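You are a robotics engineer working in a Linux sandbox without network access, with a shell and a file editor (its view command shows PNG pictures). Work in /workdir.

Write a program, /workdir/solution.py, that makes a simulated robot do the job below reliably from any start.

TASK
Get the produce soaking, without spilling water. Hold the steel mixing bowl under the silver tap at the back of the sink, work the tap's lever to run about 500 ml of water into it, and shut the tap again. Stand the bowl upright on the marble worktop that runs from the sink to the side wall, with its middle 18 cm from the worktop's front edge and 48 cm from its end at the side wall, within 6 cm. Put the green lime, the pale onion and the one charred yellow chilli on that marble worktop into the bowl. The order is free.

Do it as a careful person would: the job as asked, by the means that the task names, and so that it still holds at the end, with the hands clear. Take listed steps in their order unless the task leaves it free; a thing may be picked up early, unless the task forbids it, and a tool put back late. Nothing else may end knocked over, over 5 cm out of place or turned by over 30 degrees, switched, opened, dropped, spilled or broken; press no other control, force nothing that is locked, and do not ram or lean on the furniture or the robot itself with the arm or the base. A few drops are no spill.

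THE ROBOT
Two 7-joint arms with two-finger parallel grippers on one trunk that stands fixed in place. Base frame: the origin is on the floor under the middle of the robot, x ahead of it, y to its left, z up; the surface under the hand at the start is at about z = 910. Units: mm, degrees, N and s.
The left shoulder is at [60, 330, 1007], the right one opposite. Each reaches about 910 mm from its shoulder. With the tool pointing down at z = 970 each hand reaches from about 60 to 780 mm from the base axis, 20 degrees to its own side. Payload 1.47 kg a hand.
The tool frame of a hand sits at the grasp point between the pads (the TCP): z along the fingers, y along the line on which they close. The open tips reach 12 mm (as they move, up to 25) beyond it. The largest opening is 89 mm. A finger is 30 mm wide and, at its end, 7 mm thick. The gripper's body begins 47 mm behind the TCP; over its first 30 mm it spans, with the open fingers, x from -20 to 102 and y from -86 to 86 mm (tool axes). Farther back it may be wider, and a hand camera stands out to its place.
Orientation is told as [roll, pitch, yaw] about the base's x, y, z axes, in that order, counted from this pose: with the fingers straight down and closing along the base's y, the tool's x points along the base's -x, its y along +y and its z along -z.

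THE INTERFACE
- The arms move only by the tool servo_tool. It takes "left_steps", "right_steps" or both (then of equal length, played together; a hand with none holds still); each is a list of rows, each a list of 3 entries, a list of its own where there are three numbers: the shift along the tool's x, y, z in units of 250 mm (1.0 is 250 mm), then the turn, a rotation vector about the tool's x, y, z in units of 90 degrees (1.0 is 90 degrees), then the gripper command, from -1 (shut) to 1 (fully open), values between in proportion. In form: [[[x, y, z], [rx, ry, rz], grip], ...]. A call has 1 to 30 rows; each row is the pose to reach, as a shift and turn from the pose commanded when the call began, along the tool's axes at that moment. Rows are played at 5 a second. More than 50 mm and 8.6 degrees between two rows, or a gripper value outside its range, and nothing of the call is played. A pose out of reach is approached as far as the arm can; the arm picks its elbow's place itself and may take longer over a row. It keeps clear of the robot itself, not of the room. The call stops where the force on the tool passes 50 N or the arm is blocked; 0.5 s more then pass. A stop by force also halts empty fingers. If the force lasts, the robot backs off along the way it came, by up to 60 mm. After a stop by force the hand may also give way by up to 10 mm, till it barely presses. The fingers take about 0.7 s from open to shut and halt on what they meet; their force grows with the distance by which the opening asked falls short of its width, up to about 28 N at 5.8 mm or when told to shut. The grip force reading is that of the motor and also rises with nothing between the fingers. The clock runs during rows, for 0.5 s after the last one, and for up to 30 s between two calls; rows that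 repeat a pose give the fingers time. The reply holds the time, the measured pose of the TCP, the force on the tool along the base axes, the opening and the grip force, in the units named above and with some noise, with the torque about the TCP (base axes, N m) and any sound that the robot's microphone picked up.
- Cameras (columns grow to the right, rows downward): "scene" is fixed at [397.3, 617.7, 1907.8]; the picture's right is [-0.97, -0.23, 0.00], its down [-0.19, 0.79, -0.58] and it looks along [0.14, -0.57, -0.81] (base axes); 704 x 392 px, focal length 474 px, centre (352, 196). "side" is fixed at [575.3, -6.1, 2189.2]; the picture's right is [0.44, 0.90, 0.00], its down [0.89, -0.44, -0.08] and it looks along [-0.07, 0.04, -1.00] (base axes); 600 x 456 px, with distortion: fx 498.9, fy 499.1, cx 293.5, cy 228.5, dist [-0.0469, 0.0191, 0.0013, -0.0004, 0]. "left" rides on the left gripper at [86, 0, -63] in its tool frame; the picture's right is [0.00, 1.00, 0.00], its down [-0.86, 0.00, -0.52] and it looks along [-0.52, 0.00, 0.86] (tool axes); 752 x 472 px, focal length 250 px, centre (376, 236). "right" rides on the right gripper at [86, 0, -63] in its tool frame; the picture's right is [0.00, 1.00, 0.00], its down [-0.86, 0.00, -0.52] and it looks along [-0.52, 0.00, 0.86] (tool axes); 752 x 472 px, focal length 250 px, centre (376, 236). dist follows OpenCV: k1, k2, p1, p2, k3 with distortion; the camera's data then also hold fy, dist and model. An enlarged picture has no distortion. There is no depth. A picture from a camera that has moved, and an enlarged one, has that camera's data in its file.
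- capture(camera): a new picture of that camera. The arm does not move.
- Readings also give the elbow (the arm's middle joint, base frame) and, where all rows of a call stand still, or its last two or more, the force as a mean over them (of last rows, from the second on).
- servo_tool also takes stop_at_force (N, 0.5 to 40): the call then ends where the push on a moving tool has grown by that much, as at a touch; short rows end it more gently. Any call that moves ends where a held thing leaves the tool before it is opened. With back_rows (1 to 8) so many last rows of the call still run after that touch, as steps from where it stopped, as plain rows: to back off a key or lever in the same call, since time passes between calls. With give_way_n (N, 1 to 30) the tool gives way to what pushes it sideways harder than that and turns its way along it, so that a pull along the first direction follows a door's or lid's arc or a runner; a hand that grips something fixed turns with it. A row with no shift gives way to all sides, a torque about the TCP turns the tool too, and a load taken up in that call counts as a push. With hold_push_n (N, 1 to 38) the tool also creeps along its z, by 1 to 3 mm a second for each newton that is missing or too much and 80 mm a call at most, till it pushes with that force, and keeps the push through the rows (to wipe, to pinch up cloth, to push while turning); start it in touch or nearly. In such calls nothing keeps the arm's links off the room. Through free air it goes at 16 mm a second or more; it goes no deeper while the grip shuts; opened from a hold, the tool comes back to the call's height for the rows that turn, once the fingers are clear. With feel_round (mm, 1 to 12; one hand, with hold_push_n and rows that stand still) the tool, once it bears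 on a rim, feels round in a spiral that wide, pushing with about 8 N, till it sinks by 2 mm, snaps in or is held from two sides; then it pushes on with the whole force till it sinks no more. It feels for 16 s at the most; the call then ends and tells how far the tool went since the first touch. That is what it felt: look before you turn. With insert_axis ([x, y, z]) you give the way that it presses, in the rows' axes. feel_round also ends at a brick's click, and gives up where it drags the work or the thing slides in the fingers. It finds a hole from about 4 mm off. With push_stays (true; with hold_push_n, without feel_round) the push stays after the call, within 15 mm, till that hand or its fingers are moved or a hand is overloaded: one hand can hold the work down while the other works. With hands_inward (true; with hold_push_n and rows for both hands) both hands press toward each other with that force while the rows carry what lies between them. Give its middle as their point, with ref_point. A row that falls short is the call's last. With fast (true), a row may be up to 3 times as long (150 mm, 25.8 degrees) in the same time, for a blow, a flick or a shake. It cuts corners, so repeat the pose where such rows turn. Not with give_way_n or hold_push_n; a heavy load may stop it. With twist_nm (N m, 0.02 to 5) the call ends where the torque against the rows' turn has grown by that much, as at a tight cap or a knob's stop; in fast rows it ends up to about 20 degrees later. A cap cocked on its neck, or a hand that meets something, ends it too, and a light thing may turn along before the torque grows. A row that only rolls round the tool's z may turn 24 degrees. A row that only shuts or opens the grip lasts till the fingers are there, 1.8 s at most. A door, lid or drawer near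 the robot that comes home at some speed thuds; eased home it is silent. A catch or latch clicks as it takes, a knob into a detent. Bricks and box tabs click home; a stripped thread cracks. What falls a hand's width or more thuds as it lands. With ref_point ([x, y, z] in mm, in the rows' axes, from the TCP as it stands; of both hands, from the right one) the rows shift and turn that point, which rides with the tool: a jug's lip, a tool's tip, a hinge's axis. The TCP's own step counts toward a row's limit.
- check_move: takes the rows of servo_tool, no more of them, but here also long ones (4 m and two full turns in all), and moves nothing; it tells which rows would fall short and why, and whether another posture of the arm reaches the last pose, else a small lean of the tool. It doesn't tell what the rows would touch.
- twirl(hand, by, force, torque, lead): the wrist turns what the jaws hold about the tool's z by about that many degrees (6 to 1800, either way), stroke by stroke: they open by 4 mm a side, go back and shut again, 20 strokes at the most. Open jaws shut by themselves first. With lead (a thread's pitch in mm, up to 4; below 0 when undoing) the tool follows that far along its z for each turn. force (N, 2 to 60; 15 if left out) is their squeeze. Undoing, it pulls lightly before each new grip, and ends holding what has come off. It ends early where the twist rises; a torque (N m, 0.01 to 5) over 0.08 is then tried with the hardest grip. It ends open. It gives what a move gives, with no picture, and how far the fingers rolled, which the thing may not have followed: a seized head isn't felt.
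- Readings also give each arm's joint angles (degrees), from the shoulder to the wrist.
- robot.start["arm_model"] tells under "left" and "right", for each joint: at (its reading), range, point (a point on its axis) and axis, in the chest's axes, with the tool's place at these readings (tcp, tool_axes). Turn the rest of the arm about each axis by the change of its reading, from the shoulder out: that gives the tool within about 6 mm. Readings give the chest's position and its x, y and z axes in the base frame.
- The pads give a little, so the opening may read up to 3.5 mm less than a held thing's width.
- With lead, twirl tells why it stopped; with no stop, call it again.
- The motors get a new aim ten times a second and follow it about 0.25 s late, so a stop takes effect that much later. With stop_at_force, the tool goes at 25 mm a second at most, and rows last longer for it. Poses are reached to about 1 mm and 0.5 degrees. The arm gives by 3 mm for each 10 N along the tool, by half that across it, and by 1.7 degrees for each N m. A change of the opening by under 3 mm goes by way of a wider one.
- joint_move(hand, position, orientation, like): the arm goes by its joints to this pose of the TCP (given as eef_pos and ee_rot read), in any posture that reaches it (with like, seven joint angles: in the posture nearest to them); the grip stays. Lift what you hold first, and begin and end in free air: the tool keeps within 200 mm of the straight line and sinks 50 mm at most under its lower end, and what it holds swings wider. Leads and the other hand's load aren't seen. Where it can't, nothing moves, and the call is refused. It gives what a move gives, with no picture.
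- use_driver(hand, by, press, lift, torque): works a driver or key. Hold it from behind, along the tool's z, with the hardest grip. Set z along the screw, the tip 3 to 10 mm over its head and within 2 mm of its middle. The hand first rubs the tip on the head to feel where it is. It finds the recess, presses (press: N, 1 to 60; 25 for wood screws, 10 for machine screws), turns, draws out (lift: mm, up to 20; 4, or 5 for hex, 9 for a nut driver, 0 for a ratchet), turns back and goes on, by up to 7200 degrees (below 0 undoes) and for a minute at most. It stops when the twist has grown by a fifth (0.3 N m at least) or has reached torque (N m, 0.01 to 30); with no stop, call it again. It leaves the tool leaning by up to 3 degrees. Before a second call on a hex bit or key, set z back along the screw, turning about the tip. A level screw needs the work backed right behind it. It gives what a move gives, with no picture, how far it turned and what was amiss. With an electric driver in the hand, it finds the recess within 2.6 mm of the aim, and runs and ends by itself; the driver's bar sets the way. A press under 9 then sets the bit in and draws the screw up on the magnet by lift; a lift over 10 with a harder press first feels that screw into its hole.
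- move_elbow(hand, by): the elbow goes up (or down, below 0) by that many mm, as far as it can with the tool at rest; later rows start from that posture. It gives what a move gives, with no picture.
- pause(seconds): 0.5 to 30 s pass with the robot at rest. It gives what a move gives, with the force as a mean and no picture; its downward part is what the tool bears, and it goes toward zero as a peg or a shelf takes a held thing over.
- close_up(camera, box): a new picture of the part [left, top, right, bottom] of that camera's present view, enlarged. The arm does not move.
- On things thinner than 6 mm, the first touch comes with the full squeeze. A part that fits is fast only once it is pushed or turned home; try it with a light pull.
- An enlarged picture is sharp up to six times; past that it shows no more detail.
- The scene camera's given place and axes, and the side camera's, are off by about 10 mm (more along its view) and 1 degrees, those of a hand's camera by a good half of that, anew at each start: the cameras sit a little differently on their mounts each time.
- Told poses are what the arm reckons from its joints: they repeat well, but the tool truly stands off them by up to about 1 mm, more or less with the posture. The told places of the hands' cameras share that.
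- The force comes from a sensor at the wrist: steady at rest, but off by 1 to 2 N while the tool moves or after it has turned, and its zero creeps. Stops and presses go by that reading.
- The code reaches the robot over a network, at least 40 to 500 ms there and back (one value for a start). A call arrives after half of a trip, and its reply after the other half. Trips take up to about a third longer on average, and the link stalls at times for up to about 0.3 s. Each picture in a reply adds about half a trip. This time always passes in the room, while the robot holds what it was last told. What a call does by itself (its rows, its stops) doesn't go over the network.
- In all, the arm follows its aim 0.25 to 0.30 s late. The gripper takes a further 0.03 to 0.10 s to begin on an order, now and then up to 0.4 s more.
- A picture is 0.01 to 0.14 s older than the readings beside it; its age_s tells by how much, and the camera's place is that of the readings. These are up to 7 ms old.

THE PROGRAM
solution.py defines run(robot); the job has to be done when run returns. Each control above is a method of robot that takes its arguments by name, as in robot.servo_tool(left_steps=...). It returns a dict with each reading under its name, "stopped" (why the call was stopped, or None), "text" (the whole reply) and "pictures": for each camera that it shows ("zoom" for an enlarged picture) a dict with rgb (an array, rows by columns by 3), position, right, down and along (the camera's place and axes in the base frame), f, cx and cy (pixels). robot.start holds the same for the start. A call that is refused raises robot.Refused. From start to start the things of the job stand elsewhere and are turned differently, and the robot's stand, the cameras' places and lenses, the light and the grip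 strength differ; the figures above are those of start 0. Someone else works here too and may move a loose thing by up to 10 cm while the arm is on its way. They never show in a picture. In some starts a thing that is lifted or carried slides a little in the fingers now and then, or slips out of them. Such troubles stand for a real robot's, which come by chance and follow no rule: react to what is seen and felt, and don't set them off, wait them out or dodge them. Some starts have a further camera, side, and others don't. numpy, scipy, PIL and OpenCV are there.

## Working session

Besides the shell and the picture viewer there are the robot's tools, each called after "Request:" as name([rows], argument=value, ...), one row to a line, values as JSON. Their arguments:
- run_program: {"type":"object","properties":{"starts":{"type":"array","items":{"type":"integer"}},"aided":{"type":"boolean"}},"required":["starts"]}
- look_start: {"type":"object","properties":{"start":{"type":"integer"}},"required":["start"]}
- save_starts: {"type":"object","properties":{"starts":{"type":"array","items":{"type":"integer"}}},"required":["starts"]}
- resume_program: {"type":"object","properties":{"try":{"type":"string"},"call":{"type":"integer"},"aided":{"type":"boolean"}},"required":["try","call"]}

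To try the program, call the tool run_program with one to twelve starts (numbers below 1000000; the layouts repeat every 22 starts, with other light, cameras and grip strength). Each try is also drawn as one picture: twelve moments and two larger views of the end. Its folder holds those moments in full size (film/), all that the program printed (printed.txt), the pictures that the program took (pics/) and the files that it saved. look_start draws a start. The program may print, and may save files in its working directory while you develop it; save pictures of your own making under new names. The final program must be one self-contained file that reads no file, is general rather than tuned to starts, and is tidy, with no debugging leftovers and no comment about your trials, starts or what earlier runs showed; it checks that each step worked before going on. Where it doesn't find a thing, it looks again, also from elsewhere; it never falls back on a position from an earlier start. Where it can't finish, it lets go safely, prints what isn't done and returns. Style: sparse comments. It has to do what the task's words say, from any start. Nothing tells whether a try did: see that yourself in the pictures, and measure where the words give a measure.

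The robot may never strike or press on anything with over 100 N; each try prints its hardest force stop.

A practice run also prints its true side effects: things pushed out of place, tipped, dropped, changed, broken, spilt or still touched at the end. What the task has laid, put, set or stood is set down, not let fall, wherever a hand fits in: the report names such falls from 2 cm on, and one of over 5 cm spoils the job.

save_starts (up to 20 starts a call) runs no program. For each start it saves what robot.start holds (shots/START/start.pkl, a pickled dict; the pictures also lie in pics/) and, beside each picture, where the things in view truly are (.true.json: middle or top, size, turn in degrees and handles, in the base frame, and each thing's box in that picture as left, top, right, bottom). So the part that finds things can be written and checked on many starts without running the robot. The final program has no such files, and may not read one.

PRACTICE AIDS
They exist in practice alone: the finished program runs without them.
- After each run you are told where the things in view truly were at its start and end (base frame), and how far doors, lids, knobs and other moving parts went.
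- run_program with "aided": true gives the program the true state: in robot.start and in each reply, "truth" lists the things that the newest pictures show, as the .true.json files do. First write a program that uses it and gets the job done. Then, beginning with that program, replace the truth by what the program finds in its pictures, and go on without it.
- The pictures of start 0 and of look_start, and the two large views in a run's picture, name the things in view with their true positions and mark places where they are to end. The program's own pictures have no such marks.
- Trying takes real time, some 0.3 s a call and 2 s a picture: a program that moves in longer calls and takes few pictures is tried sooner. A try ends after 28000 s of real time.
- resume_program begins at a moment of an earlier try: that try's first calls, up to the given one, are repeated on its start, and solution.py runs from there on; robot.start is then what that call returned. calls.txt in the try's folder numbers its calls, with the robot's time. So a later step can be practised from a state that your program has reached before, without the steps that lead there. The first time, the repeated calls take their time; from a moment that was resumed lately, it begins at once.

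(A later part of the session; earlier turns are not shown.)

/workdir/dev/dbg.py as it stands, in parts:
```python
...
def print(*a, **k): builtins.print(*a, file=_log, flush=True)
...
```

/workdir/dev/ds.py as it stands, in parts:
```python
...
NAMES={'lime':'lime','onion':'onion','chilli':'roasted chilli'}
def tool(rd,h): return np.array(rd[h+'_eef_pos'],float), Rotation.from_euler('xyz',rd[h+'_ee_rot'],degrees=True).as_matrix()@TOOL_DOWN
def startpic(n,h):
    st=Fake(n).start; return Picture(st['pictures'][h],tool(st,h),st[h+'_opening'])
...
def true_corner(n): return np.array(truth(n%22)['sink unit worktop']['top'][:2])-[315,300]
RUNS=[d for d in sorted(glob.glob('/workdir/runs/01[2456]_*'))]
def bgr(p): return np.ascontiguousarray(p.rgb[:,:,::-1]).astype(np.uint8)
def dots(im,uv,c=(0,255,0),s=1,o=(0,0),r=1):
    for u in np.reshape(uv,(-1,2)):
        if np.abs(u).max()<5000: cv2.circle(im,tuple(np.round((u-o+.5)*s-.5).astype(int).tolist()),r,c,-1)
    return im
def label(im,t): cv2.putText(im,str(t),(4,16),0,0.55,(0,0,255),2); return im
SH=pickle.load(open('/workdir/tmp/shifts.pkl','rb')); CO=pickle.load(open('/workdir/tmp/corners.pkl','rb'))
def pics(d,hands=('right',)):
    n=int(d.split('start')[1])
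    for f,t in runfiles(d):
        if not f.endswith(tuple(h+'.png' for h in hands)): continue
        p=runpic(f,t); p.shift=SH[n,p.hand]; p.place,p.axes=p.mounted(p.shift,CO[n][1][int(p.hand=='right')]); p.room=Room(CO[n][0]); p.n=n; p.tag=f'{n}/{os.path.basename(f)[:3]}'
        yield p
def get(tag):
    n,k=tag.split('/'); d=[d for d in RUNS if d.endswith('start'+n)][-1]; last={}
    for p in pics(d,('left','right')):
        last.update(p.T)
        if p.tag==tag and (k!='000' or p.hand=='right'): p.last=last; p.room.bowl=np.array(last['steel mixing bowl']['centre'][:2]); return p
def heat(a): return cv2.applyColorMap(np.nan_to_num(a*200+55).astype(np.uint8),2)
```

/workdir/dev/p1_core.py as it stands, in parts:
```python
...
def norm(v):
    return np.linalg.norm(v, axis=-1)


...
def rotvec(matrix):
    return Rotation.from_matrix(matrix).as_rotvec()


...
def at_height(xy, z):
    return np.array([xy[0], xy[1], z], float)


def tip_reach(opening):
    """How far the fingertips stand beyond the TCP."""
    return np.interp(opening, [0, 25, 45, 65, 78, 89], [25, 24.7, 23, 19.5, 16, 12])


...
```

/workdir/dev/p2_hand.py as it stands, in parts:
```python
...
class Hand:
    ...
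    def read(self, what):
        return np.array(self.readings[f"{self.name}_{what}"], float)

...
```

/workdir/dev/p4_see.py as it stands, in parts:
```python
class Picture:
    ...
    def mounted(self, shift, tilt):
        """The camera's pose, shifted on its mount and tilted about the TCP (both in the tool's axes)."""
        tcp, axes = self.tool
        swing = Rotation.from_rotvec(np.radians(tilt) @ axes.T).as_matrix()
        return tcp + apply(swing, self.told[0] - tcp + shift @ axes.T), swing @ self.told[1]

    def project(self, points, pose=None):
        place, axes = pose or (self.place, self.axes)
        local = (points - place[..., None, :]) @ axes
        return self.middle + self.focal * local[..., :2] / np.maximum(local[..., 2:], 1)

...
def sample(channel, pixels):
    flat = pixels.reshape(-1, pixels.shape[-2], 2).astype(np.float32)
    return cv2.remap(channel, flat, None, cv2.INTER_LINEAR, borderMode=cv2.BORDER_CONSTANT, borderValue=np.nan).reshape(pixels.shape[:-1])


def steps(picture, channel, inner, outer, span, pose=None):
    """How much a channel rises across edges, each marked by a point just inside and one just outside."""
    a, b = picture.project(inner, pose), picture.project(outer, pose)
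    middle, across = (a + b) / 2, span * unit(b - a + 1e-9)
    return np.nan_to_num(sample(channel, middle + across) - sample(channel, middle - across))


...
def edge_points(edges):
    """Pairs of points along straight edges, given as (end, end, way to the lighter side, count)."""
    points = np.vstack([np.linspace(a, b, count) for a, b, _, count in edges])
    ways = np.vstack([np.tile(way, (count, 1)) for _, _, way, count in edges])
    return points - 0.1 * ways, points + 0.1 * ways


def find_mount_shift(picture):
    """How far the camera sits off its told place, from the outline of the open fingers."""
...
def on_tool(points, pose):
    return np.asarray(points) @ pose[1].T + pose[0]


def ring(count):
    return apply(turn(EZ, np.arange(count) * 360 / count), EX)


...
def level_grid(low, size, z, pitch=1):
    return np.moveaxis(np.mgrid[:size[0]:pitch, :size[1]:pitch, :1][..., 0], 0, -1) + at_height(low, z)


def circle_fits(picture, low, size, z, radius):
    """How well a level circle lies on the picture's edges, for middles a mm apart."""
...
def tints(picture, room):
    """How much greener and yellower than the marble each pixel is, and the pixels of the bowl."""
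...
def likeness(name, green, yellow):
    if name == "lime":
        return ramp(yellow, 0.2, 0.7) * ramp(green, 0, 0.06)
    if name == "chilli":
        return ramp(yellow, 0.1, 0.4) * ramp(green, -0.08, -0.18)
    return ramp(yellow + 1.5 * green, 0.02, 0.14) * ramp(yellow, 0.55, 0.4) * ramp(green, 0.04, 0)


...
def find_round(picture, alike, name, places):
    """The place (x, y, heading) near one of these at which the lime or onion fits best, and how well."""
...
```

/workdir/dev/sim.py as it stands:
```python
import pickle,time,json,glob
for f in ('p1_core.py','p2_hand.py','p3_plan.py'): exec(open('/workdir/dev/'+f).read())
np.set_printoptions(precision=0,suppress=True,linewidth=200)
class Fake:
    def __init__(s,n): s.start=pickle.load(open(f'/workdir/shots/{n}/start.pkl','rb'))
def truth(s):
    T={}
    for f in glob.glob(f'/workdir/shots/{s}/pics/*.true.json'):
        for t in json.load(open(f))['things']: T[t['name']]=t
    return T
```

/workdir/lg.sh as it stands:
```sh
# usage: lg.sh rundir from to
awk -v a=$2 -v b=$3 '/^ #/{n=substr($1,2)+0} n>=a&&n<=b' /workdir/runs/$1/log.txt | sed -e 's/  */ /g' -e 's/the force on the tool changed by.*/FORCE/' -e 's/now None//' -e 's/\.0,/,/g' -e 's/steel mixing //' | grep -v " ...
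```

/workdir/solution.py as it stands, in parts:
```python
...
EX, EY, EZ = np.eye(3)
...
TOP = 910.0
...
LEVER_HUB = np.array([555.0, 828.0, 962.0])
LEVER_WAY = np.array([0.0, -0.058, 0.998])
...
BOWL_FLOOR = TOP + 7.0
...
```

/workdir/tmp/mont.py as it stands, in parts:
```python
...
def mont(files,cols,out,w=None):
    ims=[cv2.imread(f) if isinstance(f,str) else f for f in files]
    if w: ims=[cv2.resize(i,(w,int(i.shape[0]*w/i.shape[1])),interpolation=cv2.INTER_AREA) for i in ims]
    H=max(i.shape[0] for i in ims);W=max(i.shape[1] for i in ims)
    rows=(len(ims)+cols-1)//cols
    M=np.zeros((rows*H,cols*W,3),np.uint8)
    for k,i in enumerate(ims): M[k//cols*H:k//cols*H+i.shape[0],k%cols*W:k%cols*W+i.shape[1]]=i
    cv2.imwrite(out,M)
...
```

View /workdir/tmp/m.png

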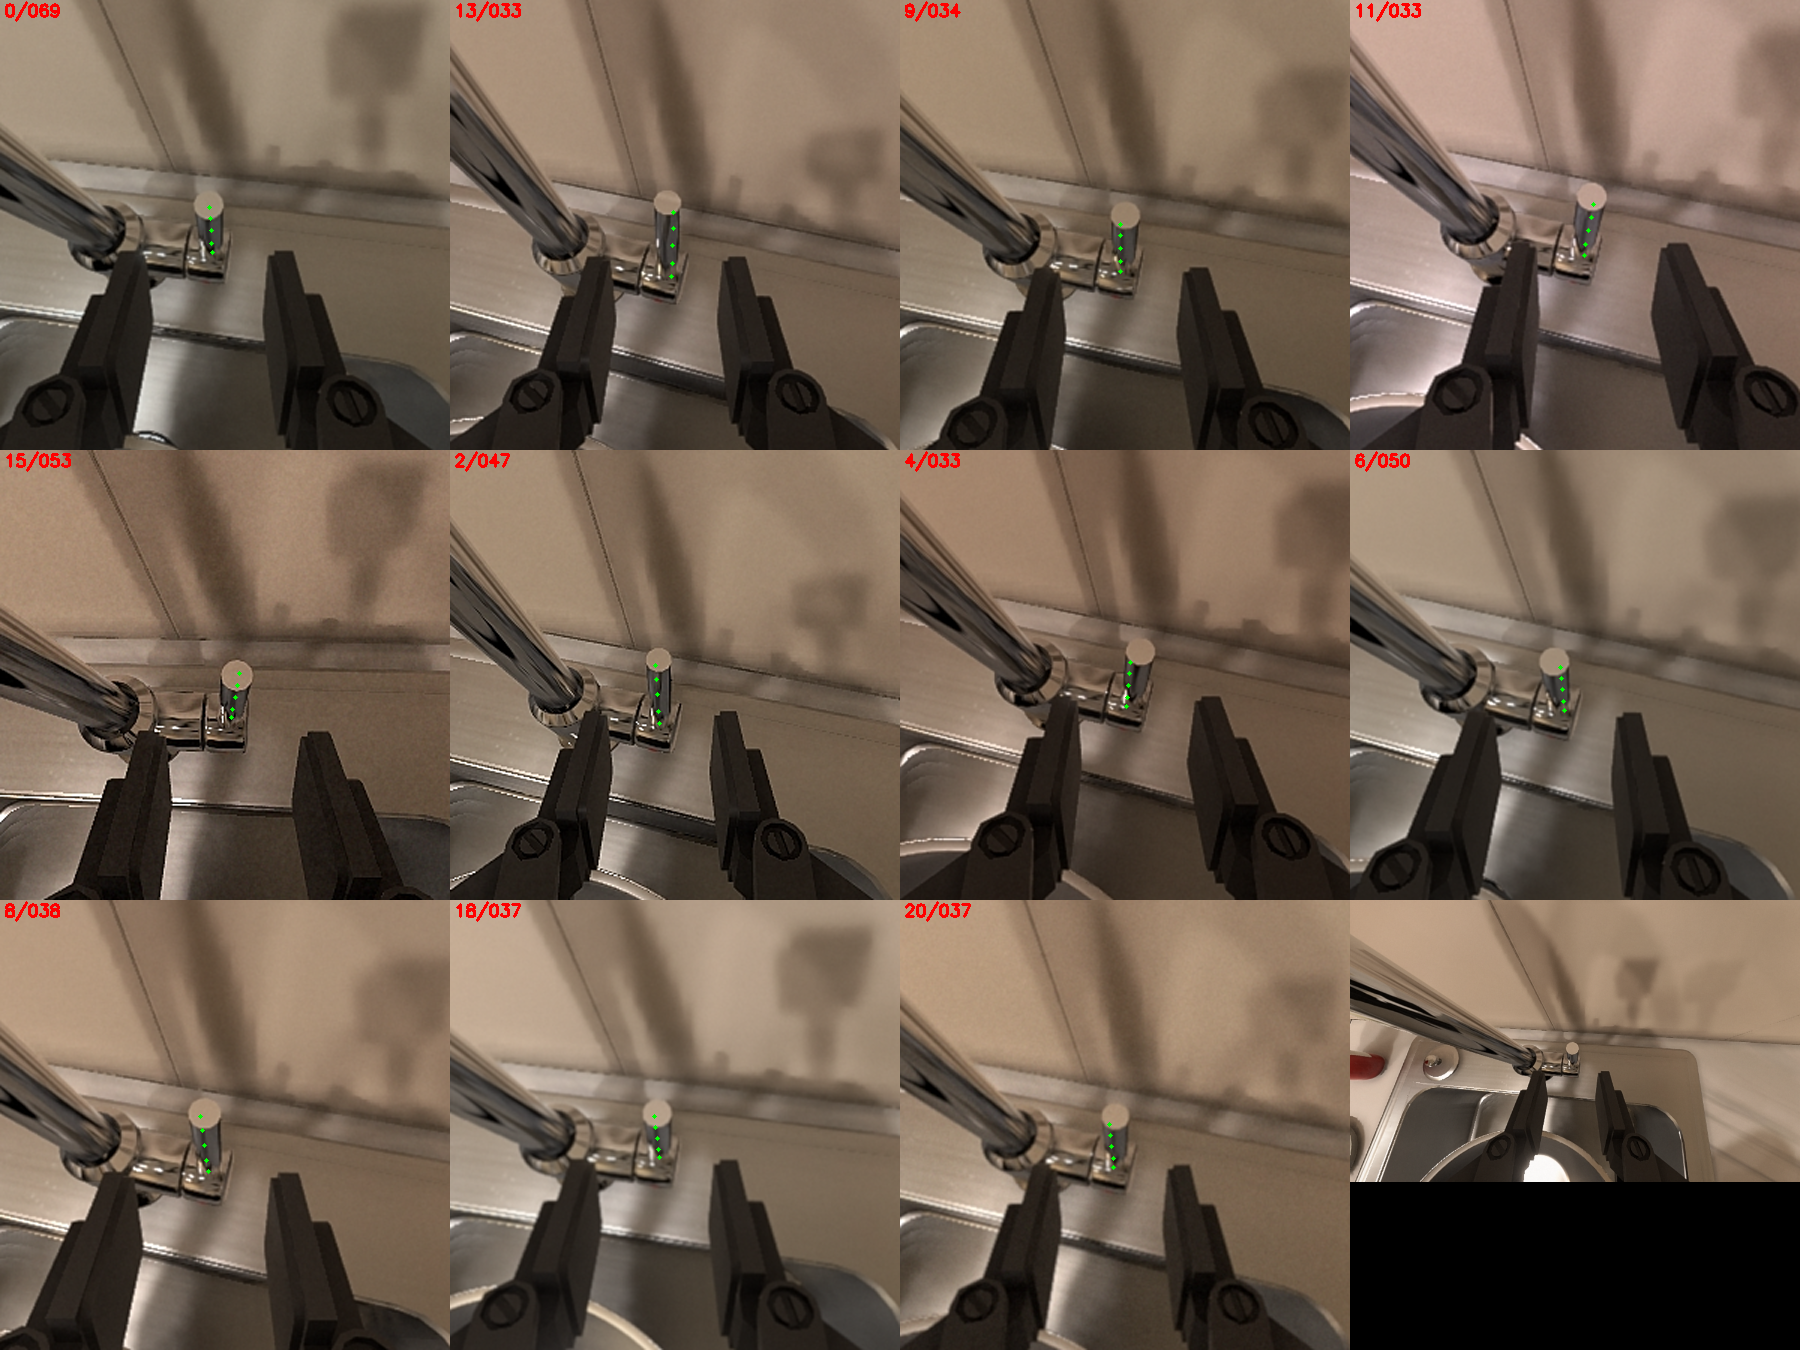

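```bash
cd /workdir && cat > tmp/c.py <<'E'
exec(open('/workdir/dev/ds.py').read())
P=[p for d in RUNS for k,p in enumerate(pics(d,('left',))) if k==1]
np.set_printoptions(precision=2)
for L in (100,102,104,106):
  for r in (5.2,5.6,6.0):
    o=[]
    for p in P:
        tip=at_height(true_corner(p.n),0)+LEVER_HUB+L*LEVER_WAY
        f=circle_fits(p,tip[:2]-30,(61,61),tip[2],r); i=np.unravel_index(f.argmax(),f.shape); m=f.max(); f[max(i[0]-4,0):i[0]+5,max(i[1]-4,0):i[1]+5]=0
        o.append([i[0]-30,i[1]-30,m,f.max()])
    o=np.array(o); print(L,r,o.mean(0),o.std(0)[:2],o[:,2].min().round(2),o[:,3].max().round(2))
E
python3 tmp/c.py
```

```text
100 5.2 [ 1.84 -0.24  0.82  0.57] [1.49 2.1 ] 0.69 0.7
100 5.6 [0.76 0.12 0.75 0.53] [6.45 2.41] 0.59 0.64
100 6.0 [0.12 0.6  0.66 0.52] [8.76 3.39] 0.5 0.58
102 5.2 [ 1.28 -0.48  0.81  0.56] [1.51 1.94] 0.67 0.68
102 5.6 [ 0.16 -0.16  0.72  0.53] [6.33 2.24] 0.6 0.65
102 6.0 [-2.28  2.32  0.65  0.51] [10.74  6.86] 0.52 0.58
104 5.2 [ 0.68 -0.56  0.8   0.55] [1.32 1.92] 0.66 0.69
104 5.6 [-1.52 -0.12  0.71  0.53] [8.24 2.3 ] 0.57 0.62
104 6.0 [-2.72  2.08  0.63  0.5 ] [10.54  6.86] 0.5 0.58
106 5.2 [ 0.   -0.68  0.78  0.55] [1.39 1.85] 0.64 0.67
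106 5.6 [-2.52  1.4   0.68  0.52] [8.61 6.5 ] 0.55 0.64
106 6.0 [-6.28  2.2   0.62  0.5 ] [12.54  6.55] 0.49 0.57
```

```bash
cd /workdir && cat > tmp/c.py <<'E'
exec(open('/workdir/dev/ds.py').read())
P=[p for d in RUNS for k,p in enumerate(pics(d,('left',))) if k==1]
np.set_printoptions(precision=1)
for p in P:
    tip=at_height(true_corner(p.n),0)+LEVER_HUB+104*LEVER_WAY
    g=level_grid(tip[:2]-25,(50,50),tip[2],0.5).reshape(-1,1,3)
    f=np.tanh(8*steps(p,p.light,g+5.1*ring(24),g+4.9*ring(24),1.5)).mean(1); i=f.argmax(); f2=np.where(norm(g-g[i])[:,0]>4,f,0).max()
    sh,q=find_mount_shift(p)
    print(p.tag,(g[i,0]-tip)[:2],round(float(f[i]),2),round(float(f2),2),'shift',p.shift,sh-p.shift,round(float(q),2),CO[p.n][1][0],np.array(p.T['tap lever']['pivot'])[:2]-true_corner(p.n))
E
python3 tmp/c.py
```

```text
0/069 [-1.5  1.5] 0.88 0.65 shift [-5.2  2.6  1.3] [0.5 1.8 2. ] 0.56 [ 0.  -0.1 -0.2] [555. 842.]
1/034 [-2. -1.] 0.98 0.61 shift [-1.1  0.4 -0.1] [ 0.2 -1.   3. ] 0.55 [-0.3  0.1  0.4] [555. 842.]
13/033 [1. 2.] 0.98 0.65 shift [ 3.5 -0.  -4.8] [-1.3  1.8  0.5] 0.55 [ 0.2 -0.4 -0. ] [555. 842.]
14/033 [-0.5 -2.5] 0.99 0.75 shift [-1.2 -5.1  5.7] [-0.5 -2.5  1.3] 0.53 [ 0.3 -1.1  0.1] [555. 842.]
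9/034 [ 1. -2.] 0.93 0.58 shift [ 1.2 -0.1  3.2] [-1.3 -1.8  1.9] 0.57 [-0.  -0.2  0.2] [555. 842.]
10/035 [1.  2.5] 0.98 0.59 shift [-5.5  0.   9.7] [-0.8  2.2 -1.1] 0.52 [ 0.1 -0.3  0.3] [555. 841.]
11/033 [1.5 1.5] 0.93 0.63 shift [-6.6 -8.6  2.1] [-1.4  0.1 -0.9] 0.48 [ 0.4  0.3 -0.1] [555. 842.]
12/036 [-1. -1.] 0.95 0.73 shift [ 3.1 -4.9 -8.3] [-0.  -0.7  3.2] 0.47 [ 0.   0.2 -0.7] [555. 842.]
15/053 [-1.5  0. ] 1.0 0.73 shift [-4.  -4.7 13. ] [0.6 1.8 1.8] 0.62 [0.2 0.4 0.2] [555. 841.]
16/036 [-1.5 -1.5] 1.0 0.69 shift [4.3 1.1 0.4] [ 1.5 -0.8  1.3] 0.57 [-0.3 -0.3 -0.5] [555. 842.]
2/047 [ 1. -1.] 0.98 0.72 shift [ 8.   3.6 -8.6] [-1.8 -1.5  2.2] 0.54 [ 0.  -0.3 -0.3] [555. 842.]
3/048 [1. 2.] 0.87 0.58 shift [-6.   1.9 10.5] [-1.2  0.5  0.4] 0.57 [ 0.2 -0.3 -0. ] [555. 842.]
4/033 [ 2. -3.] 0.9 0.77 shift [-1.6 -4.3 -2.5] [-1.7 -1.7  0.8] 0.54 [ 0.3 -0.4 -0.1] [555. 841.]
5/051 [ 2.  -1.5] 0.98 0.73 shift [ 8.  -3.9 -6.6] [-2.1 -1.1  1.1] 0.54 [ 0.4 -0.2  0.1] [555. 841.]
6/050 [-0.5  3. ] 0.95 0.58 shift [-1.1  3.4  2.8] [-0.1  1.6  1.1] 0.59 [ 0.5 -0.7  0. ] [555. 842.]
7/037 [-0.5  2. ] 0.9 0.62 shift [-2.6  2.2 12.6] [0.5 2.3 0.3] 0.56 [0.  0.9 0.3] [555. 841.]
8/038 [ 0.  -2.5] 0.92 0.73 shift [-7.1  5.9 13.7] [-0.3 -3.   0.8] 0.58 [ 0.2  0.1 -0.2] [555. 842.]
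17/039 [-0.5 -3.5] 0.93 0.67 shift [-3.7  3.6  0.1] [-0.1  2.3  1.2] 0.52 [ 0.3  0.  -0.1] [555. 842.]
18/037 [ 0. -2.] 0.91 0.63 shift [0.6 5.4 0.2] [-0.6 -2.   1.2] 0.53 [-0.3 -0.7 -0.6] [555. 841.]
19/036 [2.5 1.5] 0.94 0.6 shift [-1.5  3.5  2.7] [-1.6  1.6 -0.4] 0.56 [-0.7  0.3 -0.1] [555. 842.]
20/037 [ 1.5 -1. ] 0.94 0.59 shift [ 7.2  2.8 -5. ] [-0.5 -0.9  0.2] 0.56 [ 0.1 -0.9 -0.3] [555. 842.]
21/037 [ 2.5 -2. ] 1.0 0.84 shift [10.1 -0.7 -2.1] [-1.9 -1.9 -0.2] 0.52 [-0.1  0.1 -0.3] [555. 842.]
22/037 [ 0.5 -1. ] 0.93 0.66 shift [-4.8  0.7  2.5] [-1.4 -0.1  0.7] 0.56 [ 0.7 -0.6 -0.5] [555. 842.]
27/052 [ 2.  -2.5] 0.9 0.69 shift [ 2.1 -0.7 -2.9] [-1.8 -1.1  0.7] 0.55 [ 0.5  0.5 -0. ] [555. 841.]
37/038 [-1.  -2.5] 1.0 0.65 shift [-4.7  3.3 12.9] [ 0.8 -1.6  1.9] 0.57 [-0.1 -0.1 -0.1] [555. 841.]
```

```bash
cd /workdir && cat > tmp/c.py <<'E'
exec(open('/workdir/dev/ds.py').read())
ims=[]
for n,h in ((7,'left'),(14,'left'),(10,'left'),(8,'left')):
    p=startpic(n,h); p.place,p.axes=p.mounted(SH[n,h],CO[n][1][0])
    near, far, tip = p.opening / 2, p.opening / 2 + 6.6, tip_reach(p.opening); edges=[]
    for side in (-1, 1):
        edges += [((-15, side * near, tip - 32), (-15, side * near, tip - 4), -side * EY, 14),
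                  ((-11, side * near, tip), (11, side * near, tip), -side * EY, 14),
                  ((15, side * (near + 2), tip), (15, side * (far - 2), tip), EZ, 3),
                  ((15, side * far, tip - 16), (15, side * far, tip - 3), side * EY, 12)]
    uv=p.project(on_tool(edge_points(edges)[0],p.tool))
    for o in ((175,280),(450,280)):
        im=cv2.resize((255*np.clip(bgr(p)[o[1]:o[1]+150,o[0]:o[0]+120]/120.,0,1)**.7).astype(np.uint8),None,fx=3.6,fy=3.6,interpolation=cv2.INTER_CUBIC); ims.append(dots(im,uv,s=3.6,o=o))
mont(ims,4,'tmp/m.png')
E
python3 tmp/c.py
```

```text
(no output)
```

View /workdir/tmp/m.png

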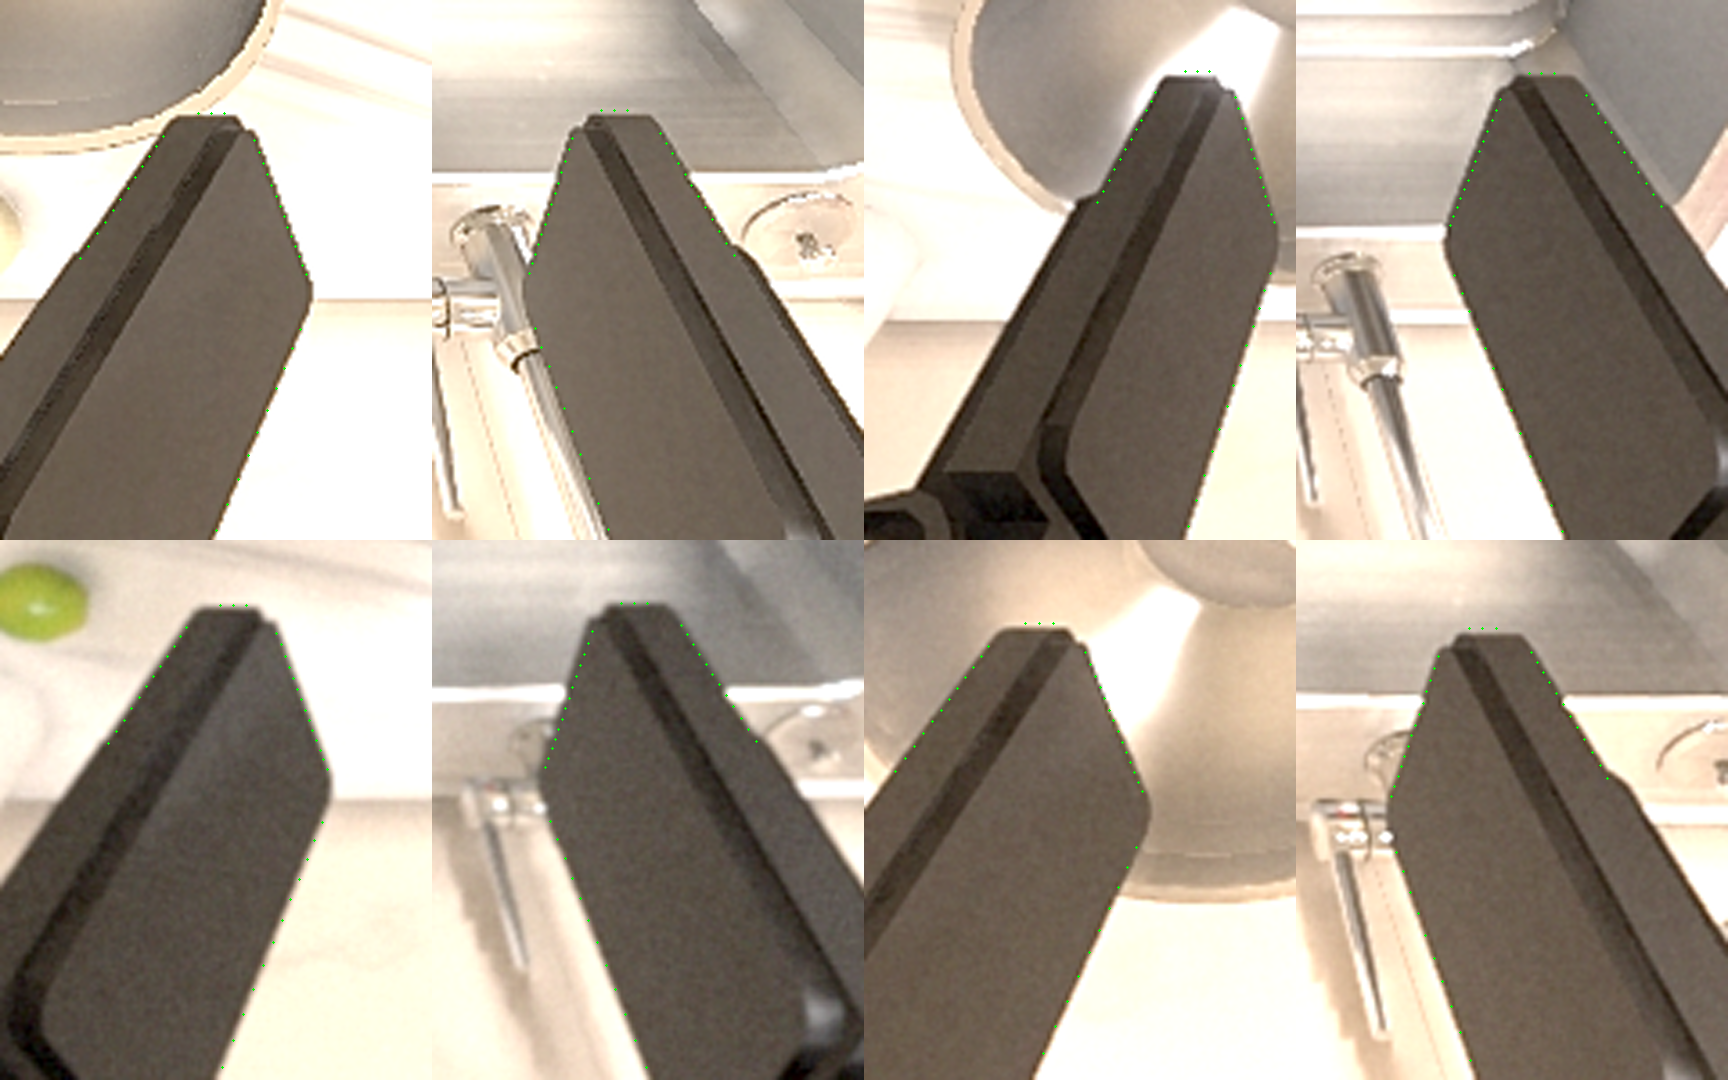

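```bash
cd /workdir && cat > tmp/c.py <<'E'
exec(open('/workdir/dev/ds.py').read())
np.set_printoptions(precision=1)
for d in ('015_start7','014_start14'):
  for p in pics('/workdir/runs/'+d,('left','right')):
    if p.opening<35 or 40<p.opening<49 or 70<p.opening<75: continue
    sh,q=find_mount_shift(p)
    print(p.tag,p.hand[0],p.opening,p.tool[1].T@(p.told[0]-p.tool[0]),np.degrees(rotvec(p.tool[1].T@p.told[1])),p.focal,'shift',sh,round(float(q),2),'world',p.tool[1]@sh)
E
python3 tmp/c.py
```

```text
7/000 l 88.8 [ 86.6   1.1 -62.8] [-24.4 -24.5  87.6] 249.6 shift [-2.6  2.2 12.6] 0.65 world [  2.6   2.2 -12.6]
7/000 r 88.8 [ 86.4  -0.1 -62.4] [-24.4 -24.4  87.6] 249.6 shift [-1.2  0.2  6.8] 0.74 world [ 1.2  0.2 -6.8]
7/007 r 88.8 [ 86.    0.6 -62.9] [-24.4 -24.5  87.5] 249.6 shift [-0.7 -0.5  7.3] 0.69 world [ 4.3  0.8 -5.9]
7/009 r 88.8 [ 85.8   0.1 -62.5] [-24.3 -24.5  87.5] 249.6 shift [-0.7 -0.   6.8] 0.62 world [ 4.  -0.1 -5.5]
7/012 r 88.8 [ 86.1   0.1 -62.7] [-24.3 -24.4  87.6] 249.6 shift [-1.   0.1  7. ] 0.59 world [ 4.1  0.5 -5.8]
7/014 r 88.8 [ 86.   -0.2 -62.8] [-24.5 -24.4  87.5] 249.6 shift [-0.8  0.2  7.4] 0.58 world [ 4.4 -0.7 -5.9]
7/017 r 88.8 [ 85.4   0.7 -62.1] [-24.4 -24.5  87.5] 249.6 shift [-0.2 -0.6  6.5] 0.69 world [ 4.7 -0.3 -4.5]
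7/021 r 49.9 [ 86.1   0.1 -62.7] [-24.4 -24.4  87.6] 249.6 shift [-1.1 -0.1  7.1] 0.51 world [ 2.5  1.3 -6.6]
7/024 r 49.9 [ 85.9  -0.  -62.3] [-24.4 -24.4  87.6] 249.6 shift [-0.8  0.   6.7] 0.54 world [ 2.1  1.4 -6.2]
7/037 l 36.0 [ 85.6  -1.2 -62.8] [-24.4 -24.4  87.6] 249.6 shift [-2.1  4.5 12.9] 0.56 world [  9.3  -2.1 -10. ]
7/078 r 50.4 [ 85.7   0.1 -62.6] [-24.4 -24.5  87.5] 249.6 shift [-1.   0.2  7.2] 0.44 world [ 4.1 -0.  -6. ]
7/082 r 59.2 [ 86.1  -0.2 -62.6] [-24.4 -24.4  87.6] 249.6 shift [-1.   0.3  7. ] 0.69 world [-0.1 -1.2 -6.9]
7/084 r 59.5 [ 86.1   0.  -62.5] [-24.4 -24.4  87.5] 249.6 shift [-0.7 -0.   6.4] 0.67 world [-0.4 -0.8 -6.4]
7/086 r 59.2 [ 86.2  -0.1 -62.6] [-24.4 -24.4  87.5] 249.6 shift [-1.2  0.1  7. ] 0.65 world [-0.4 -1.3 -7. ]
7/105 r 76.0 [ 86.1   0.3 -62.1] [-24.4 -24.4  87.7] 249.6 shift [-0.9 -0.2  6.4] 0.7 world [-0.5 -1.  -6.3]
7/107 r 76.0 [ 86.3   0.1 -62.4] [-24.4 -24.4  87.6] 249.6 shift [-1.2 -0.1  6.7] 0.7 world [-0.6 -1.3 -6.7]
7/109 r 76.0 [ 86.2   0.1 -62.7] [-24.4 -24.4  87.6] 249.6 shift [-1.1 -0.   6.9] 0.65 world [-0.4 -1.2 -6.9]
7/122 r 60.5 [ 85.9  -0.6 -63.2] [-24.4 -24.3  87.6] 249.6 shift [-0.6  0.5  7.2] 0.78 world [ 2.8  0.8 -6.6]
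7/127 r 60.5 [ 85.9   0.3 -62.3] [-24.4 -24.4  87.7] 249.6 shift [-1.   0.   6.7] 0.45 world [ 3.7  0.2 -5.7]
7/130 r 88.3 [ 86.   -0.1 -62. ] [-24.5 -24.4  87.5] 249.6 shift [-0.7  0.   6.5] 0.78 world [ 1.8 -1.4 -6.1]
7/132 r 88.3 [ 86.2  -0.  -62.2] [-24.5 -24.4  87.5] 249.6 shift [-0.9  0.   6.7] 0.78 world [ 1.7 -1.3 -6.4]
7/134 r 88.3 [ 86.1  -0.1 -62.5] [-24.4 -24.5  87.5] 249.6 shift [-1.   0.3  7. ] 0.78 world [ 1.6 -1.5 -6.7]
7/146 r 86.4 [ 86.4   0.3 -62.8] [-24.5 -24.4  87.6] 249.6 shift [-1.3 -0.3  7.4] 0.55 world [-1.   2.7 -6.9]
7/150 r 86.4 [ 85.8   0.2 -63.1] [-24.  -24.5  87.7] 249.6 shift [-0.9  0.4  7.2] 0.65 world [ 4.2 -0.2 -5.9]
14/000 l 88.8 [ 86.5  -1.1 -62.7] [-24.4 -24.5  87.6] 249.6 shift [-1.2 -5.1  5.7] 0.6 world [ 1.2 -5.1 -5.7]
14/000 r 88.8 [ 86.3   0.3 -62.9] [-24.4 -24.4  87.6] 249.6 shift [2.9 3.9 2.1] 0.65 world [-2.9  3.8 -2.1]
14/004 r 88.8 [ 86.   -0.3 -62.8] [-24.4 -24.4  87.5] 249.6 shift [3.3 4.3 2. ] 0.65 world [ 4.5 -3.5  0.8]
14/006 r 88.8 [ 85.5   0.2 -62.6] [-24.4 -24.3  87.6] 249.6 shift [3.7 3.9 1.7] 0.69 world [ 3.8 -3.9  1.2]
14/008 r 88.8 [ 85.9  -0.1 -62.8] [-24.5 -24.4  87.6] 249.6 shift [3.2 4.1 2.1] 0.63 world [ 4.4 -3.4  1.1]
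14/011 r 88.8 [ 85.9  -0.3 -62.8] [-24.4 -24.4  87.5] 249.6 shift [3.3 4.3 2. ] 0.64 world [ 3.1 -4.8  0.6]
14/013 r 88.8 [ 85.7   0.1 -62.5] [-24.4 -24.3  87.6] 249.6 shift [3.4 4.  1.6] 0.64 world [ 3.4 -3.6  2.3]
14/017 r 50.2 [ 86.1  -0.2 -62.9] [-24.4 -24.4  87.5] 249.6 shift [3.2 4.1 1.8] 0.51 world [-0.3  5.5 -0.2]
14/019 r 50.2 [ 86.2   0.2 -62.3] [-24.4 -24.5  87.6] 249.6 shift [3.3 4.  1.1] 0.52 world [-0.5  5.3  0.4]
14/033 l 35.6 [ 85.5   1.3 -63.4] [-24.4 -24.4  87.5] 249.6 shift [-1.7 -7.6  7. ] 0.53 world [ 2.3  8.7 -5.4]
14/075 r 50.5 [ 85.8  -0.1 -63.1] [-24.3 -24.4  87.5] 249.6 shift [3.4 4.3 1.9] 0.46 world [ 4.6 -3.5  1. ]
14/079 r 59.1 [ 85.9  -0.3 -63.1] [-24.4 -24.3  87.6] 249.6 shift [ 13.2   9.7 -11. ] 0.32 world [ 10.7 -12.8  10.6]
14/081 r 59.1 [ 86.4  -0.3 -62.4] [-24.4 -24.3  87.6] 249.6 shift [2.5 4.  1.9] 0.44 world [ 1.5 -4.5 -2. ]
14/083 r 59.1 [ 86.   -0.1 -62.8] [-24.4 -24.4  87.5] 249.6 shift [3.1 4.2 1.8] 0.64 world [ 2.  -4.8 -1.9]
14/102 r 75.9 [ 86.5   0.1 -62.6] [-24.4 -24.4  87.5] 249.6 shift [2.6 3.9 2. ] 0.68 world [ 4.7 -0.7 -1.8]
14/104 r 75.9 [ 86.3  -0.2 -62.8] [-24.5 -24.4  87.6] 249.6 shift [2.8 4.3 2.2] 0.62 world [ 5.1 -0.8 -2. ]
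14/106 r 75.9 [ 86.3  -0.2 -62.6] [-24.5 -24.4  87.6] 249.6 shift [2.8 4.2 1.9] 0.58 world [ 5.1 -0.7 -1.8]
14/119 r 55.4 [ 86.2  -0.2 -62.6] [-24.4 -24.3  87.5] 249.6 shift [2.6 4.  1.8] 0.55 world [-4.5 -0.7 -2.5]
14/121 r 55.4 [ 85.7  -0.2 -62.9] [-24.4 -24.4  87.6] 249.6 shift [2.9 4.4 2.3] 0.45 world [ 4.2 -4.   0.3]
14/125 r 88.4 [ 86.3   0.2 -63. ] [-24.5 -24.4  87.5] 249.6 shift [2.9 3.8 2.4] 0.67 world [ 3.9  1.1 -3.6]
14/127 r 88.4 [ 86.6  -0.  -63. ] [-24.5 -24.4  87.6] 249.6 shift [2.6 4.1 2.4] 0.65 world [ 4.1  0.8 -3.4]
14/129 r 88.4 [ 86.3  -0.  -63.1] [-24.5 -24.3  87.6] 249.6 shift [2.8 4.  2.5] 0.65 world [ 4.1  0.9 -3.6]
14/142 r 87.1 [ 86.4   0.1 -62.5] [-24.4 -24.5  87.6] 249.6 shift [2.8 4.  1.6] 0.38 world [-1.8  4.8 -0.2]
14/144 r 87.1 [ 85.8  -0.4 -63.2] [-24.4 -24.4  87.5] 249.6 shift [3.3 4.3 2.3] 0.62 world [ 4.7 -3.5  0.6]
```

```bash
cd /workdir && cat dev/water.py; python3 dev/water.py 2>&1 | head -40; cat runs/016_start17/printed.txt | head -30; bash lg.sh 016_start17 29 62 210
```

```text
import re,glob,sys,numpy as np
np.set_printoptions(precision=2,suppress=True,linewidth=220)
D=[]
for f in sorted(sum([glob.glob(f'/workdir/runs/{p}/log.txt') for p in sys.argv[1:]],[])):
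    ev=[];ang=0;W=None
    for l in open(f):
        m=re.match(r' #(\d+) (\w+) ([lr]) t([\d.]+) .* F \[([^]]*)\] T \[([^]]*)\] o ([\d.]+)',l)
        if m: ev.append([m[2],m[3],float(m[4]),np.array(m[5].split(','),float),np.array(m[6].split(','),float),ang,float(m[7])])
        m=re.search(r'tap lever.* now (\S+)',l)
        if m: ang=float(m[1]); ev[-1][5]=ang
        if l.startswith('WATER'): W=float(l.split()[1]); break
    if W is None: continue
    i0=[i for i,e in enumerate(ev) if e[0]=='pause'][0]; ev=ev[i0:]
    P=[e for e in ev if e[0]=='pause' and e[5]>3]
    if len(P)<4: continue
    t=np.array([e[2] for e in P]); F=np.array([e[3] for e in P]); a=np.array([e[5] for e in P])
    L=[e for e in ev if e[1]=='l']
    D.append((f.split('/')[3],t,F,a,L[0][2]-0.65,L[-1][2]-0.75,W,ev))
A=np.array([[d[3][3:-1].mean(),np.polyfit(d[1][3:-1],-d[2][3:-1,2]*102,1)[0]] for d in D])
k=np.polyfit(A[:,0],A[:,1],1); print(k, (A[:,1]-np.polyval(k,A[:,0])).std())
for n,t,F,a,t0,t1,W,ev in D:
    tt=np.linspace(t0,t1,500); V=np.cumsum(np.polyval(k,np.interp(tt,t,a)))*(tt[1]-tt[0])
    print(n,round(W),round(V[-1]),round(a.mean(),1),'resid',np.round((ev[0][3][2]-F[:,2])*102-np.interp(t-0.4,tt,V)).astype(int),'dFxy',(ev[-1][3]-ev[0][3])[:2], 'o',ev[0][6],ev[-1][6])
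Traceback (most recent call last):
  File "/workdir/dev/water.py", line 20, in <module>
    k=np.polyfit(A[:,0],A[:,1],1); print(k, (A[:,1]-np.polyval(k,A[:,0])).std())
                 ~^^^^^
IndexError: too many indices for array: array is 1-dimensional, but 2 were indexed
 #29 joint l t69.7 p [ 878 243 1082] F [4.5, -1, 1.0] T [0.06, 0.53, 0.24] o 35.5 0.0 q [ 30 48 -38 60 12 30 16] dq 1
 #30 capture left
 #31 servo l t71.1 p [ 879 242 1081] F [4.5, -0.7, 0.4] T [0.04, 0.46, 0.2] o 35.5 0.1 q [ 30 49 -38 59 12 30 16]
 #32 servo l t74.1 p [ 921 252 1047] F [-0.5, 0.5, 0.2] T [-0.04, -0.04, -0.06] o 35.5 0.1 q [ 18 65 -34 32 13 38 18]
 #33 servo l t75.4 p [ 921 246 1048] F [3.38, -4.29, 0.13] T [0.31, -0.1, -0.07] o 11.2 25.7 q [ 18 65 -34 31 13 39 18]
 #34 pause r t78.2 p [657 183 934] F [0.17, 0, -2.9] T [-0.37, 0.21, 0.01] o 13.7 24.3 q [ 22 57 33 52 -21 52 -106]
 #35 servo l t79.7 p [ 907 247 1047] F [9.7, -4.1, 0.8] T [0.35, -0.47, -0.08] o 11.2 25.6 q [ 24 56 -34 51 14 28 16]
 #36 pause r t81.3 p [657 183 934] F [0.06, -0.12, -3.63] T [-0.39, 0.22, 0.0] o 13.7 24.9 q [ 22 57 33 52 -21 52 -106]
 #37 pause r t82.8 p [657 183 934] F [0.12, -0.04, -4.21] T [-0.43, 0.24, 0.01] o 13.7 24.7 q [ 22 57 33 52 -21 52 -106]
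 #38 pause r t84.4 p [657 183 933] F [0.08, -0.04, -4.55] T [-0.47, 0.25, 0.0] o 13.7 25.4 q [ 23 57 33 52 -21 52 -106]
 #39 pause r t85.9 p [657 183 933] F [0.1, 0.04, -4.85] T [-0.49, 0.29, 0.01] o 13.7 25.3 q [ 23 57 33 52 -21 52 -106]
 #40 pause r t87.4 p [657 183 933] F [0.03, -0.07, -5.24] T [-0.55, 0.27, -0.01] o 13.7 24.7 q [ 23 57 33 52 -21 52 -106]
 #41 pause r t88.9 p [657 183 933] F [0.13, 0.03, -5.73] T [-0.61, 0.33, 0.01] o 13.7 24.6 q [ 23 57 33 52 -21 52 -106]
 #42 pause r t90.5 p [657 183 933] F [0.31, -0.03, -6.1] T [-0.68, 0.38, 0.02] o 13.7 25.1 q [ 23 57 33 51 -21 52 -106]
 #43 pause r t92.0 p [657 183 932] F [0.2, -0.04, -6.33] T [-0.71, 0.41, 0.02] o 15.6 23.3 q [ 23 57 33 51 -21 53 -106]
 TRUTH 43 bowl [707, 284, 908.0] tilt 2 
 #44 pause r t93.5 p [657 183 932] F [0.3, 0.04, -6.89] T [-0.72, 0.42, 0.02] o 15.6 23.5 q [ 23 57 33 51 -21 53 -106]
 #45 pause r t96.0 p [657 183 932] F [0.3, 0.13, -7.42] T [-0.81, 0.45, 0.02] o 16.3 23.6 q [ 23 57 33 51 -21 53 -106]
 TRUTH 45 bowl [706, 283, 903.0] tilt 4 
 #46 servo l t97.5 p [ 920 246 1047] F [-11.7, -4, 0.7] T [0.05, 0.42, 0.06] o 11.2 26.2 q [ 17 67 -33 27 13 42 18] left hand out of reach, approached as far as the arm can: row 4 (row 4: the arm is stretched; 
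 #47 pause r t100.2 p [656 183 932] F [0.35, 0.05, -7.96] T [-0.86, 0.47, 0.02] o 16.3 23.5 q [ 23 58 33 51 -21 53 -106]
 #48 pause r t102.9 p [656 183 932] F [0.41, 0.03, -8.08] T [-0.87, 0.5, 0.03] o 16.3 23.9 q [ 23 58 33 51 -21 53 -106]
 #49 servo l t103.9 p [ 920 246 1047] F [-14.5, -4.3, 1.0] T [0.1, 0.44, 0.03] o 11.2 25.6 q [ 17 67 -33 27 12 42 18] left hand out of reach, approached as far as the arm can: row 1 (row 1: the arm is stretched
 #50 pause r t106.6 p [656 183 932] F [0.55, 0.1, -7.94] T [-0.88, 0.47, 0.01] o 16.3 23.1 q [ 23 58 33 51 -21 53 -106]
 #51 pause r t109.4 p [656 183 932] F [0.57, 0.24, -7.88] T [-0.88, 0.51, 0.03] o 16.3 23.7 q [ 23 58 33 51 -21 53 -106]
WATER 507.96
 #52 servo l t110.5 p [ 920 246 1048] F [-26.7, -5.6, 0.4] T [0.11, 0.55, -0.02] o 11.2 26.0 q [ 15 68 -30 24 9 43 19] left hand out of reach, approached as far as the arm can: row 2 (row 2: the arm is stretche
 #53 servo l t113.0 p [ 920 246 1047] F [-0.4, 0.66, 0.02] T [-0.06, -0.01, -0.07] o 35.9 0.0 q [ 15 68 -30 24 9 43 19]
 #54 servo l t115.0 p [ 882 250 1078] F [0.1, 0.6, -0.7] T [-0.04, -0.07, -0.07] o 35.9 0.0 q [ 28 48 -35 60 8 28 19]
 #55 joint l t118.3 p [ 627 -14 1290] F [-2.4, 0, 0.8] T [0.06, -0.19, 0.2] o 35.9 0.0 q [ 54 14 -34 69 30 58 -13] dq 2
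 #56 joint l t120.8 p [ 444 484 1215] F [0, 0.6, 0.1] T [-0.08, 0.03, -0.05] o 35.9 0.1 q [-24 -36 2 122 -1 58 4] dq 0
 #57 servo l t122.1 p [ 384 481 1229] F [0, -0.6, 0.5] T [0.05, 0.04, 0.05] o 35.9 0.0 q [-24 -45 -1 125 -1 65 0]
setdown [ 22. 19. 19. 23. 22. -100. -100.]
 #58 servo r t140.8 p [ 497 -178 1035] F [-0.4, -0.1, -8.2] T [-0.79, 0.43, -0.03] o 16.3 23.5 q [ -26 -22 34 130 40 55 -159]
 TRUTH 58 bowl [556, -83, 1010.0] tilt 3 
 #59 servo r t143.8 p [ 495 -182 1000] F [0.1, 0.8, -6.8] T [-0.56, 0.33, 0.03] o 16.0 23.3 q [ -27 -20 36 134 41 51 -161] stopped in row 11 (right hand): FORCE
 TRUTH 59 bowl [554, -86, 975.0] tilt 3 
 #60 servo r t146.4 p [ 495 -182 1001] F [0.28, 0.45, -1.45] T [0.02, -0.02, -0.01] o 49.6 0.1 q [ -27 -20 36 134 41 51 -160]
 TRUTH 60 bowl [552, -91, 972.0] tilt 0 
 #61 servo r t150.7 p [ 472 -216 1081] F [-0.3, 0.1, 0.1] T [-0.02, -0.03, -0.02] o 49.6 0.1 q [ -29 -28 28 127 38 67 -160]
view [-0. -0. 0.] 137 [ -9.4 -39.1 15. 116.6 8.5 59.6 0.6]
 #62 joint r t155.3 p [ 479 -253 1232] F [-1.3, 0.5, -1.1] T [-0.05, -0.27, -0.06] o 49.6 0.1 q [-10 -39 15 124 10 52 -2] dq 0
```

```bash
cd /workdir && cat >> dev/water.py <<'E'
    P=[e for e in ev if e[0]=='pause']; dT=np.mean([e[4] for e in P[-2:]],0)-P[0][4]
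    try: X
    except NameError: X=[]
    X.append([V[-1],W,np.hypot(*dT[:2])*1000,dT[2]*1000,*(P[-1][3]-P[0][3])[:2]*102])
X=np.array(X); print(X.round()); print(X.mean(0),X.std(0)); print('W-V',(X[:,1]-X[:,0]).std(),'T-V',(X[:,2]*X[:,0].mean()/X[:,2].mean()-X[:,0]).std(),'T-W',(X[:,2]*X[:,0].mean()/X[:,2].mean()-X[:,1]).std())
E
python3 dev/water.py '01[456]*' | tail -27
```

```text
016_start20 542 728 11.8 resid [ -5 -10 -24 -36 -30 -11 -27 -43 -42 -51 -39 -53] dFxy [0.08 0.44] o 12.5 15.1
016_start21 484 457 11.7 resid [-27 -30 -31   2   9   5   9  13  22  -2] dFxy [ 0.29 -0.06] o 12.8 15.1
016_start22 478 505 11.3 resid [-14 -23 -32 -28 -32 -35 -28 -24 -19 -24 -18 -12 -11] dFxy [0.17 0.26] o 16.8 16.8
016_start27 488 486 12.5 resid [ -4 -11 -19   3  -1  -1   3  -1 -11] dFxy [0.25 0.07] o 12.8 15.2
016_start37 511 511 13.0 resid [-13 -22 -21 -28 -29 -28 -19 -17 -11 -30] dFxy [-0.01 -0.12] o 14.8 17.8
[[456. 495. 548.   5.  10.  -3.]
 [496. 521. 625.  15.  18.  10.]
 [482. 500. 551.  -5.   4. -20.]
 [485. 500. 580.  15.  12.   1.]
 [501. 491. 541.   0.  -4. -49.]
 [481. 504. 515.   5.  -4. -33.]
 [515. 529. 577.   0.   3. -12.]
 [512. 523. 572.   0.  -4.  -3.]
 [467. 525. 528.   0.  30.   3.]
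 [518. 503. 638.  15.  26.  15.]
 [488. 483. 587.   0.   4.  19.]
 [517. 548. 536.  20.  15. -15.]
 [664. 508. 582.  10.  41.  24.]
 [547. 570. 666. -10.  -8.   7.]
 [476. 502. 503.   5. -19. -11.]
 [728. 542. 680.   0.   8.  45.]
 [457. 484. 551.  35.  30.  -6.]
 [505. 478. 641.   5.  17.  27.]
 [486. 488. 609.  25.  26.   7.]
 [511. 511. 599.   5.  -1. -12.]]
[514.5  510.25 581.51   7.25  10.15  -0.31] [65.02 23.23 48.34 10.54 14.8  20.9 ]
W-V 58.959738709829395 T-V 54.662281323465756 T-W 42.512688338164914
```

```bash
cd /workdir && cat > tmp/c.py <<'E'
exec(open('/workdir/dev/ds.py').read())
R={};ims=[]
for d in RUNS:
  last={}
  for p in pics(d):
    last.update(p.T); b=p.T.get('steel mixing bowl')
    if not b or b['centre'][2]<960 or p.place[2]<1320 or p.tag.endswith('000'): continue
    p.room.bowl=np.array(b['centre'][:2]); g,y,_=tints(p,p.room); G=level_grid(p.room.bowl-80,(160,160),TOP+35); uv=p.project(G); disc=norm(G[...,:2]-p.room.bowl)<78
    for n,N in NAMES.items():
        ins=N in last and norm(p.room.bowl-last[N]['centre'][:2])<90
        al=likeness(n,g,y)
        v=((sample(al,uv)>.5)&disc).sum() if n=='chilli' else find_round(p,al,n,level_grid(p.room.bowl-55,(111,111),BOWL_FLOOR+5,4).reshape(-1,3))[1]
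        R.setdefault((n,ins),[]).append((v,p.tag,cv2.remap(bgr(p),uv.astype(np.float32),None,1),heat(sample(al,uv))))
np.set_printoptions(precision=2)
for k,v in sorted(R.items()):
    v.sort(key=lambda a:a[0]*(1 if k[1] else -1)); print(k,len(v),np.percentile([a[0] for a in v],[0,5,25,50,95,100]))
    for a in v[:5]: ims+=[label(a[2],a[1]),label(a[3],k[0]+str(round(float(a[0]),2)))]
mont(ims,10,'tmp/m.png')
E
python3 tmp/c.py
```

```text
('chilli', np.False_) 125 [0. 0. 0. 0. 0. 0.]
('chilli', np.True_) 65 [295.  313.  473.  568.  748.6 795. ]
('lime', np.False_) 142 [0. 0. 0. 0. 0. 0.]
('lime', np.True_) 48 [0.67 0.74 0.91 0.95 0.98 1.  ]
('onion', np.False_) 162 [-0.    0.    0.    0.01  0.07  0.16]
('onion', np.True_) 28 [0.41 0.45 0.53 0.6  0.77 0.79]
```

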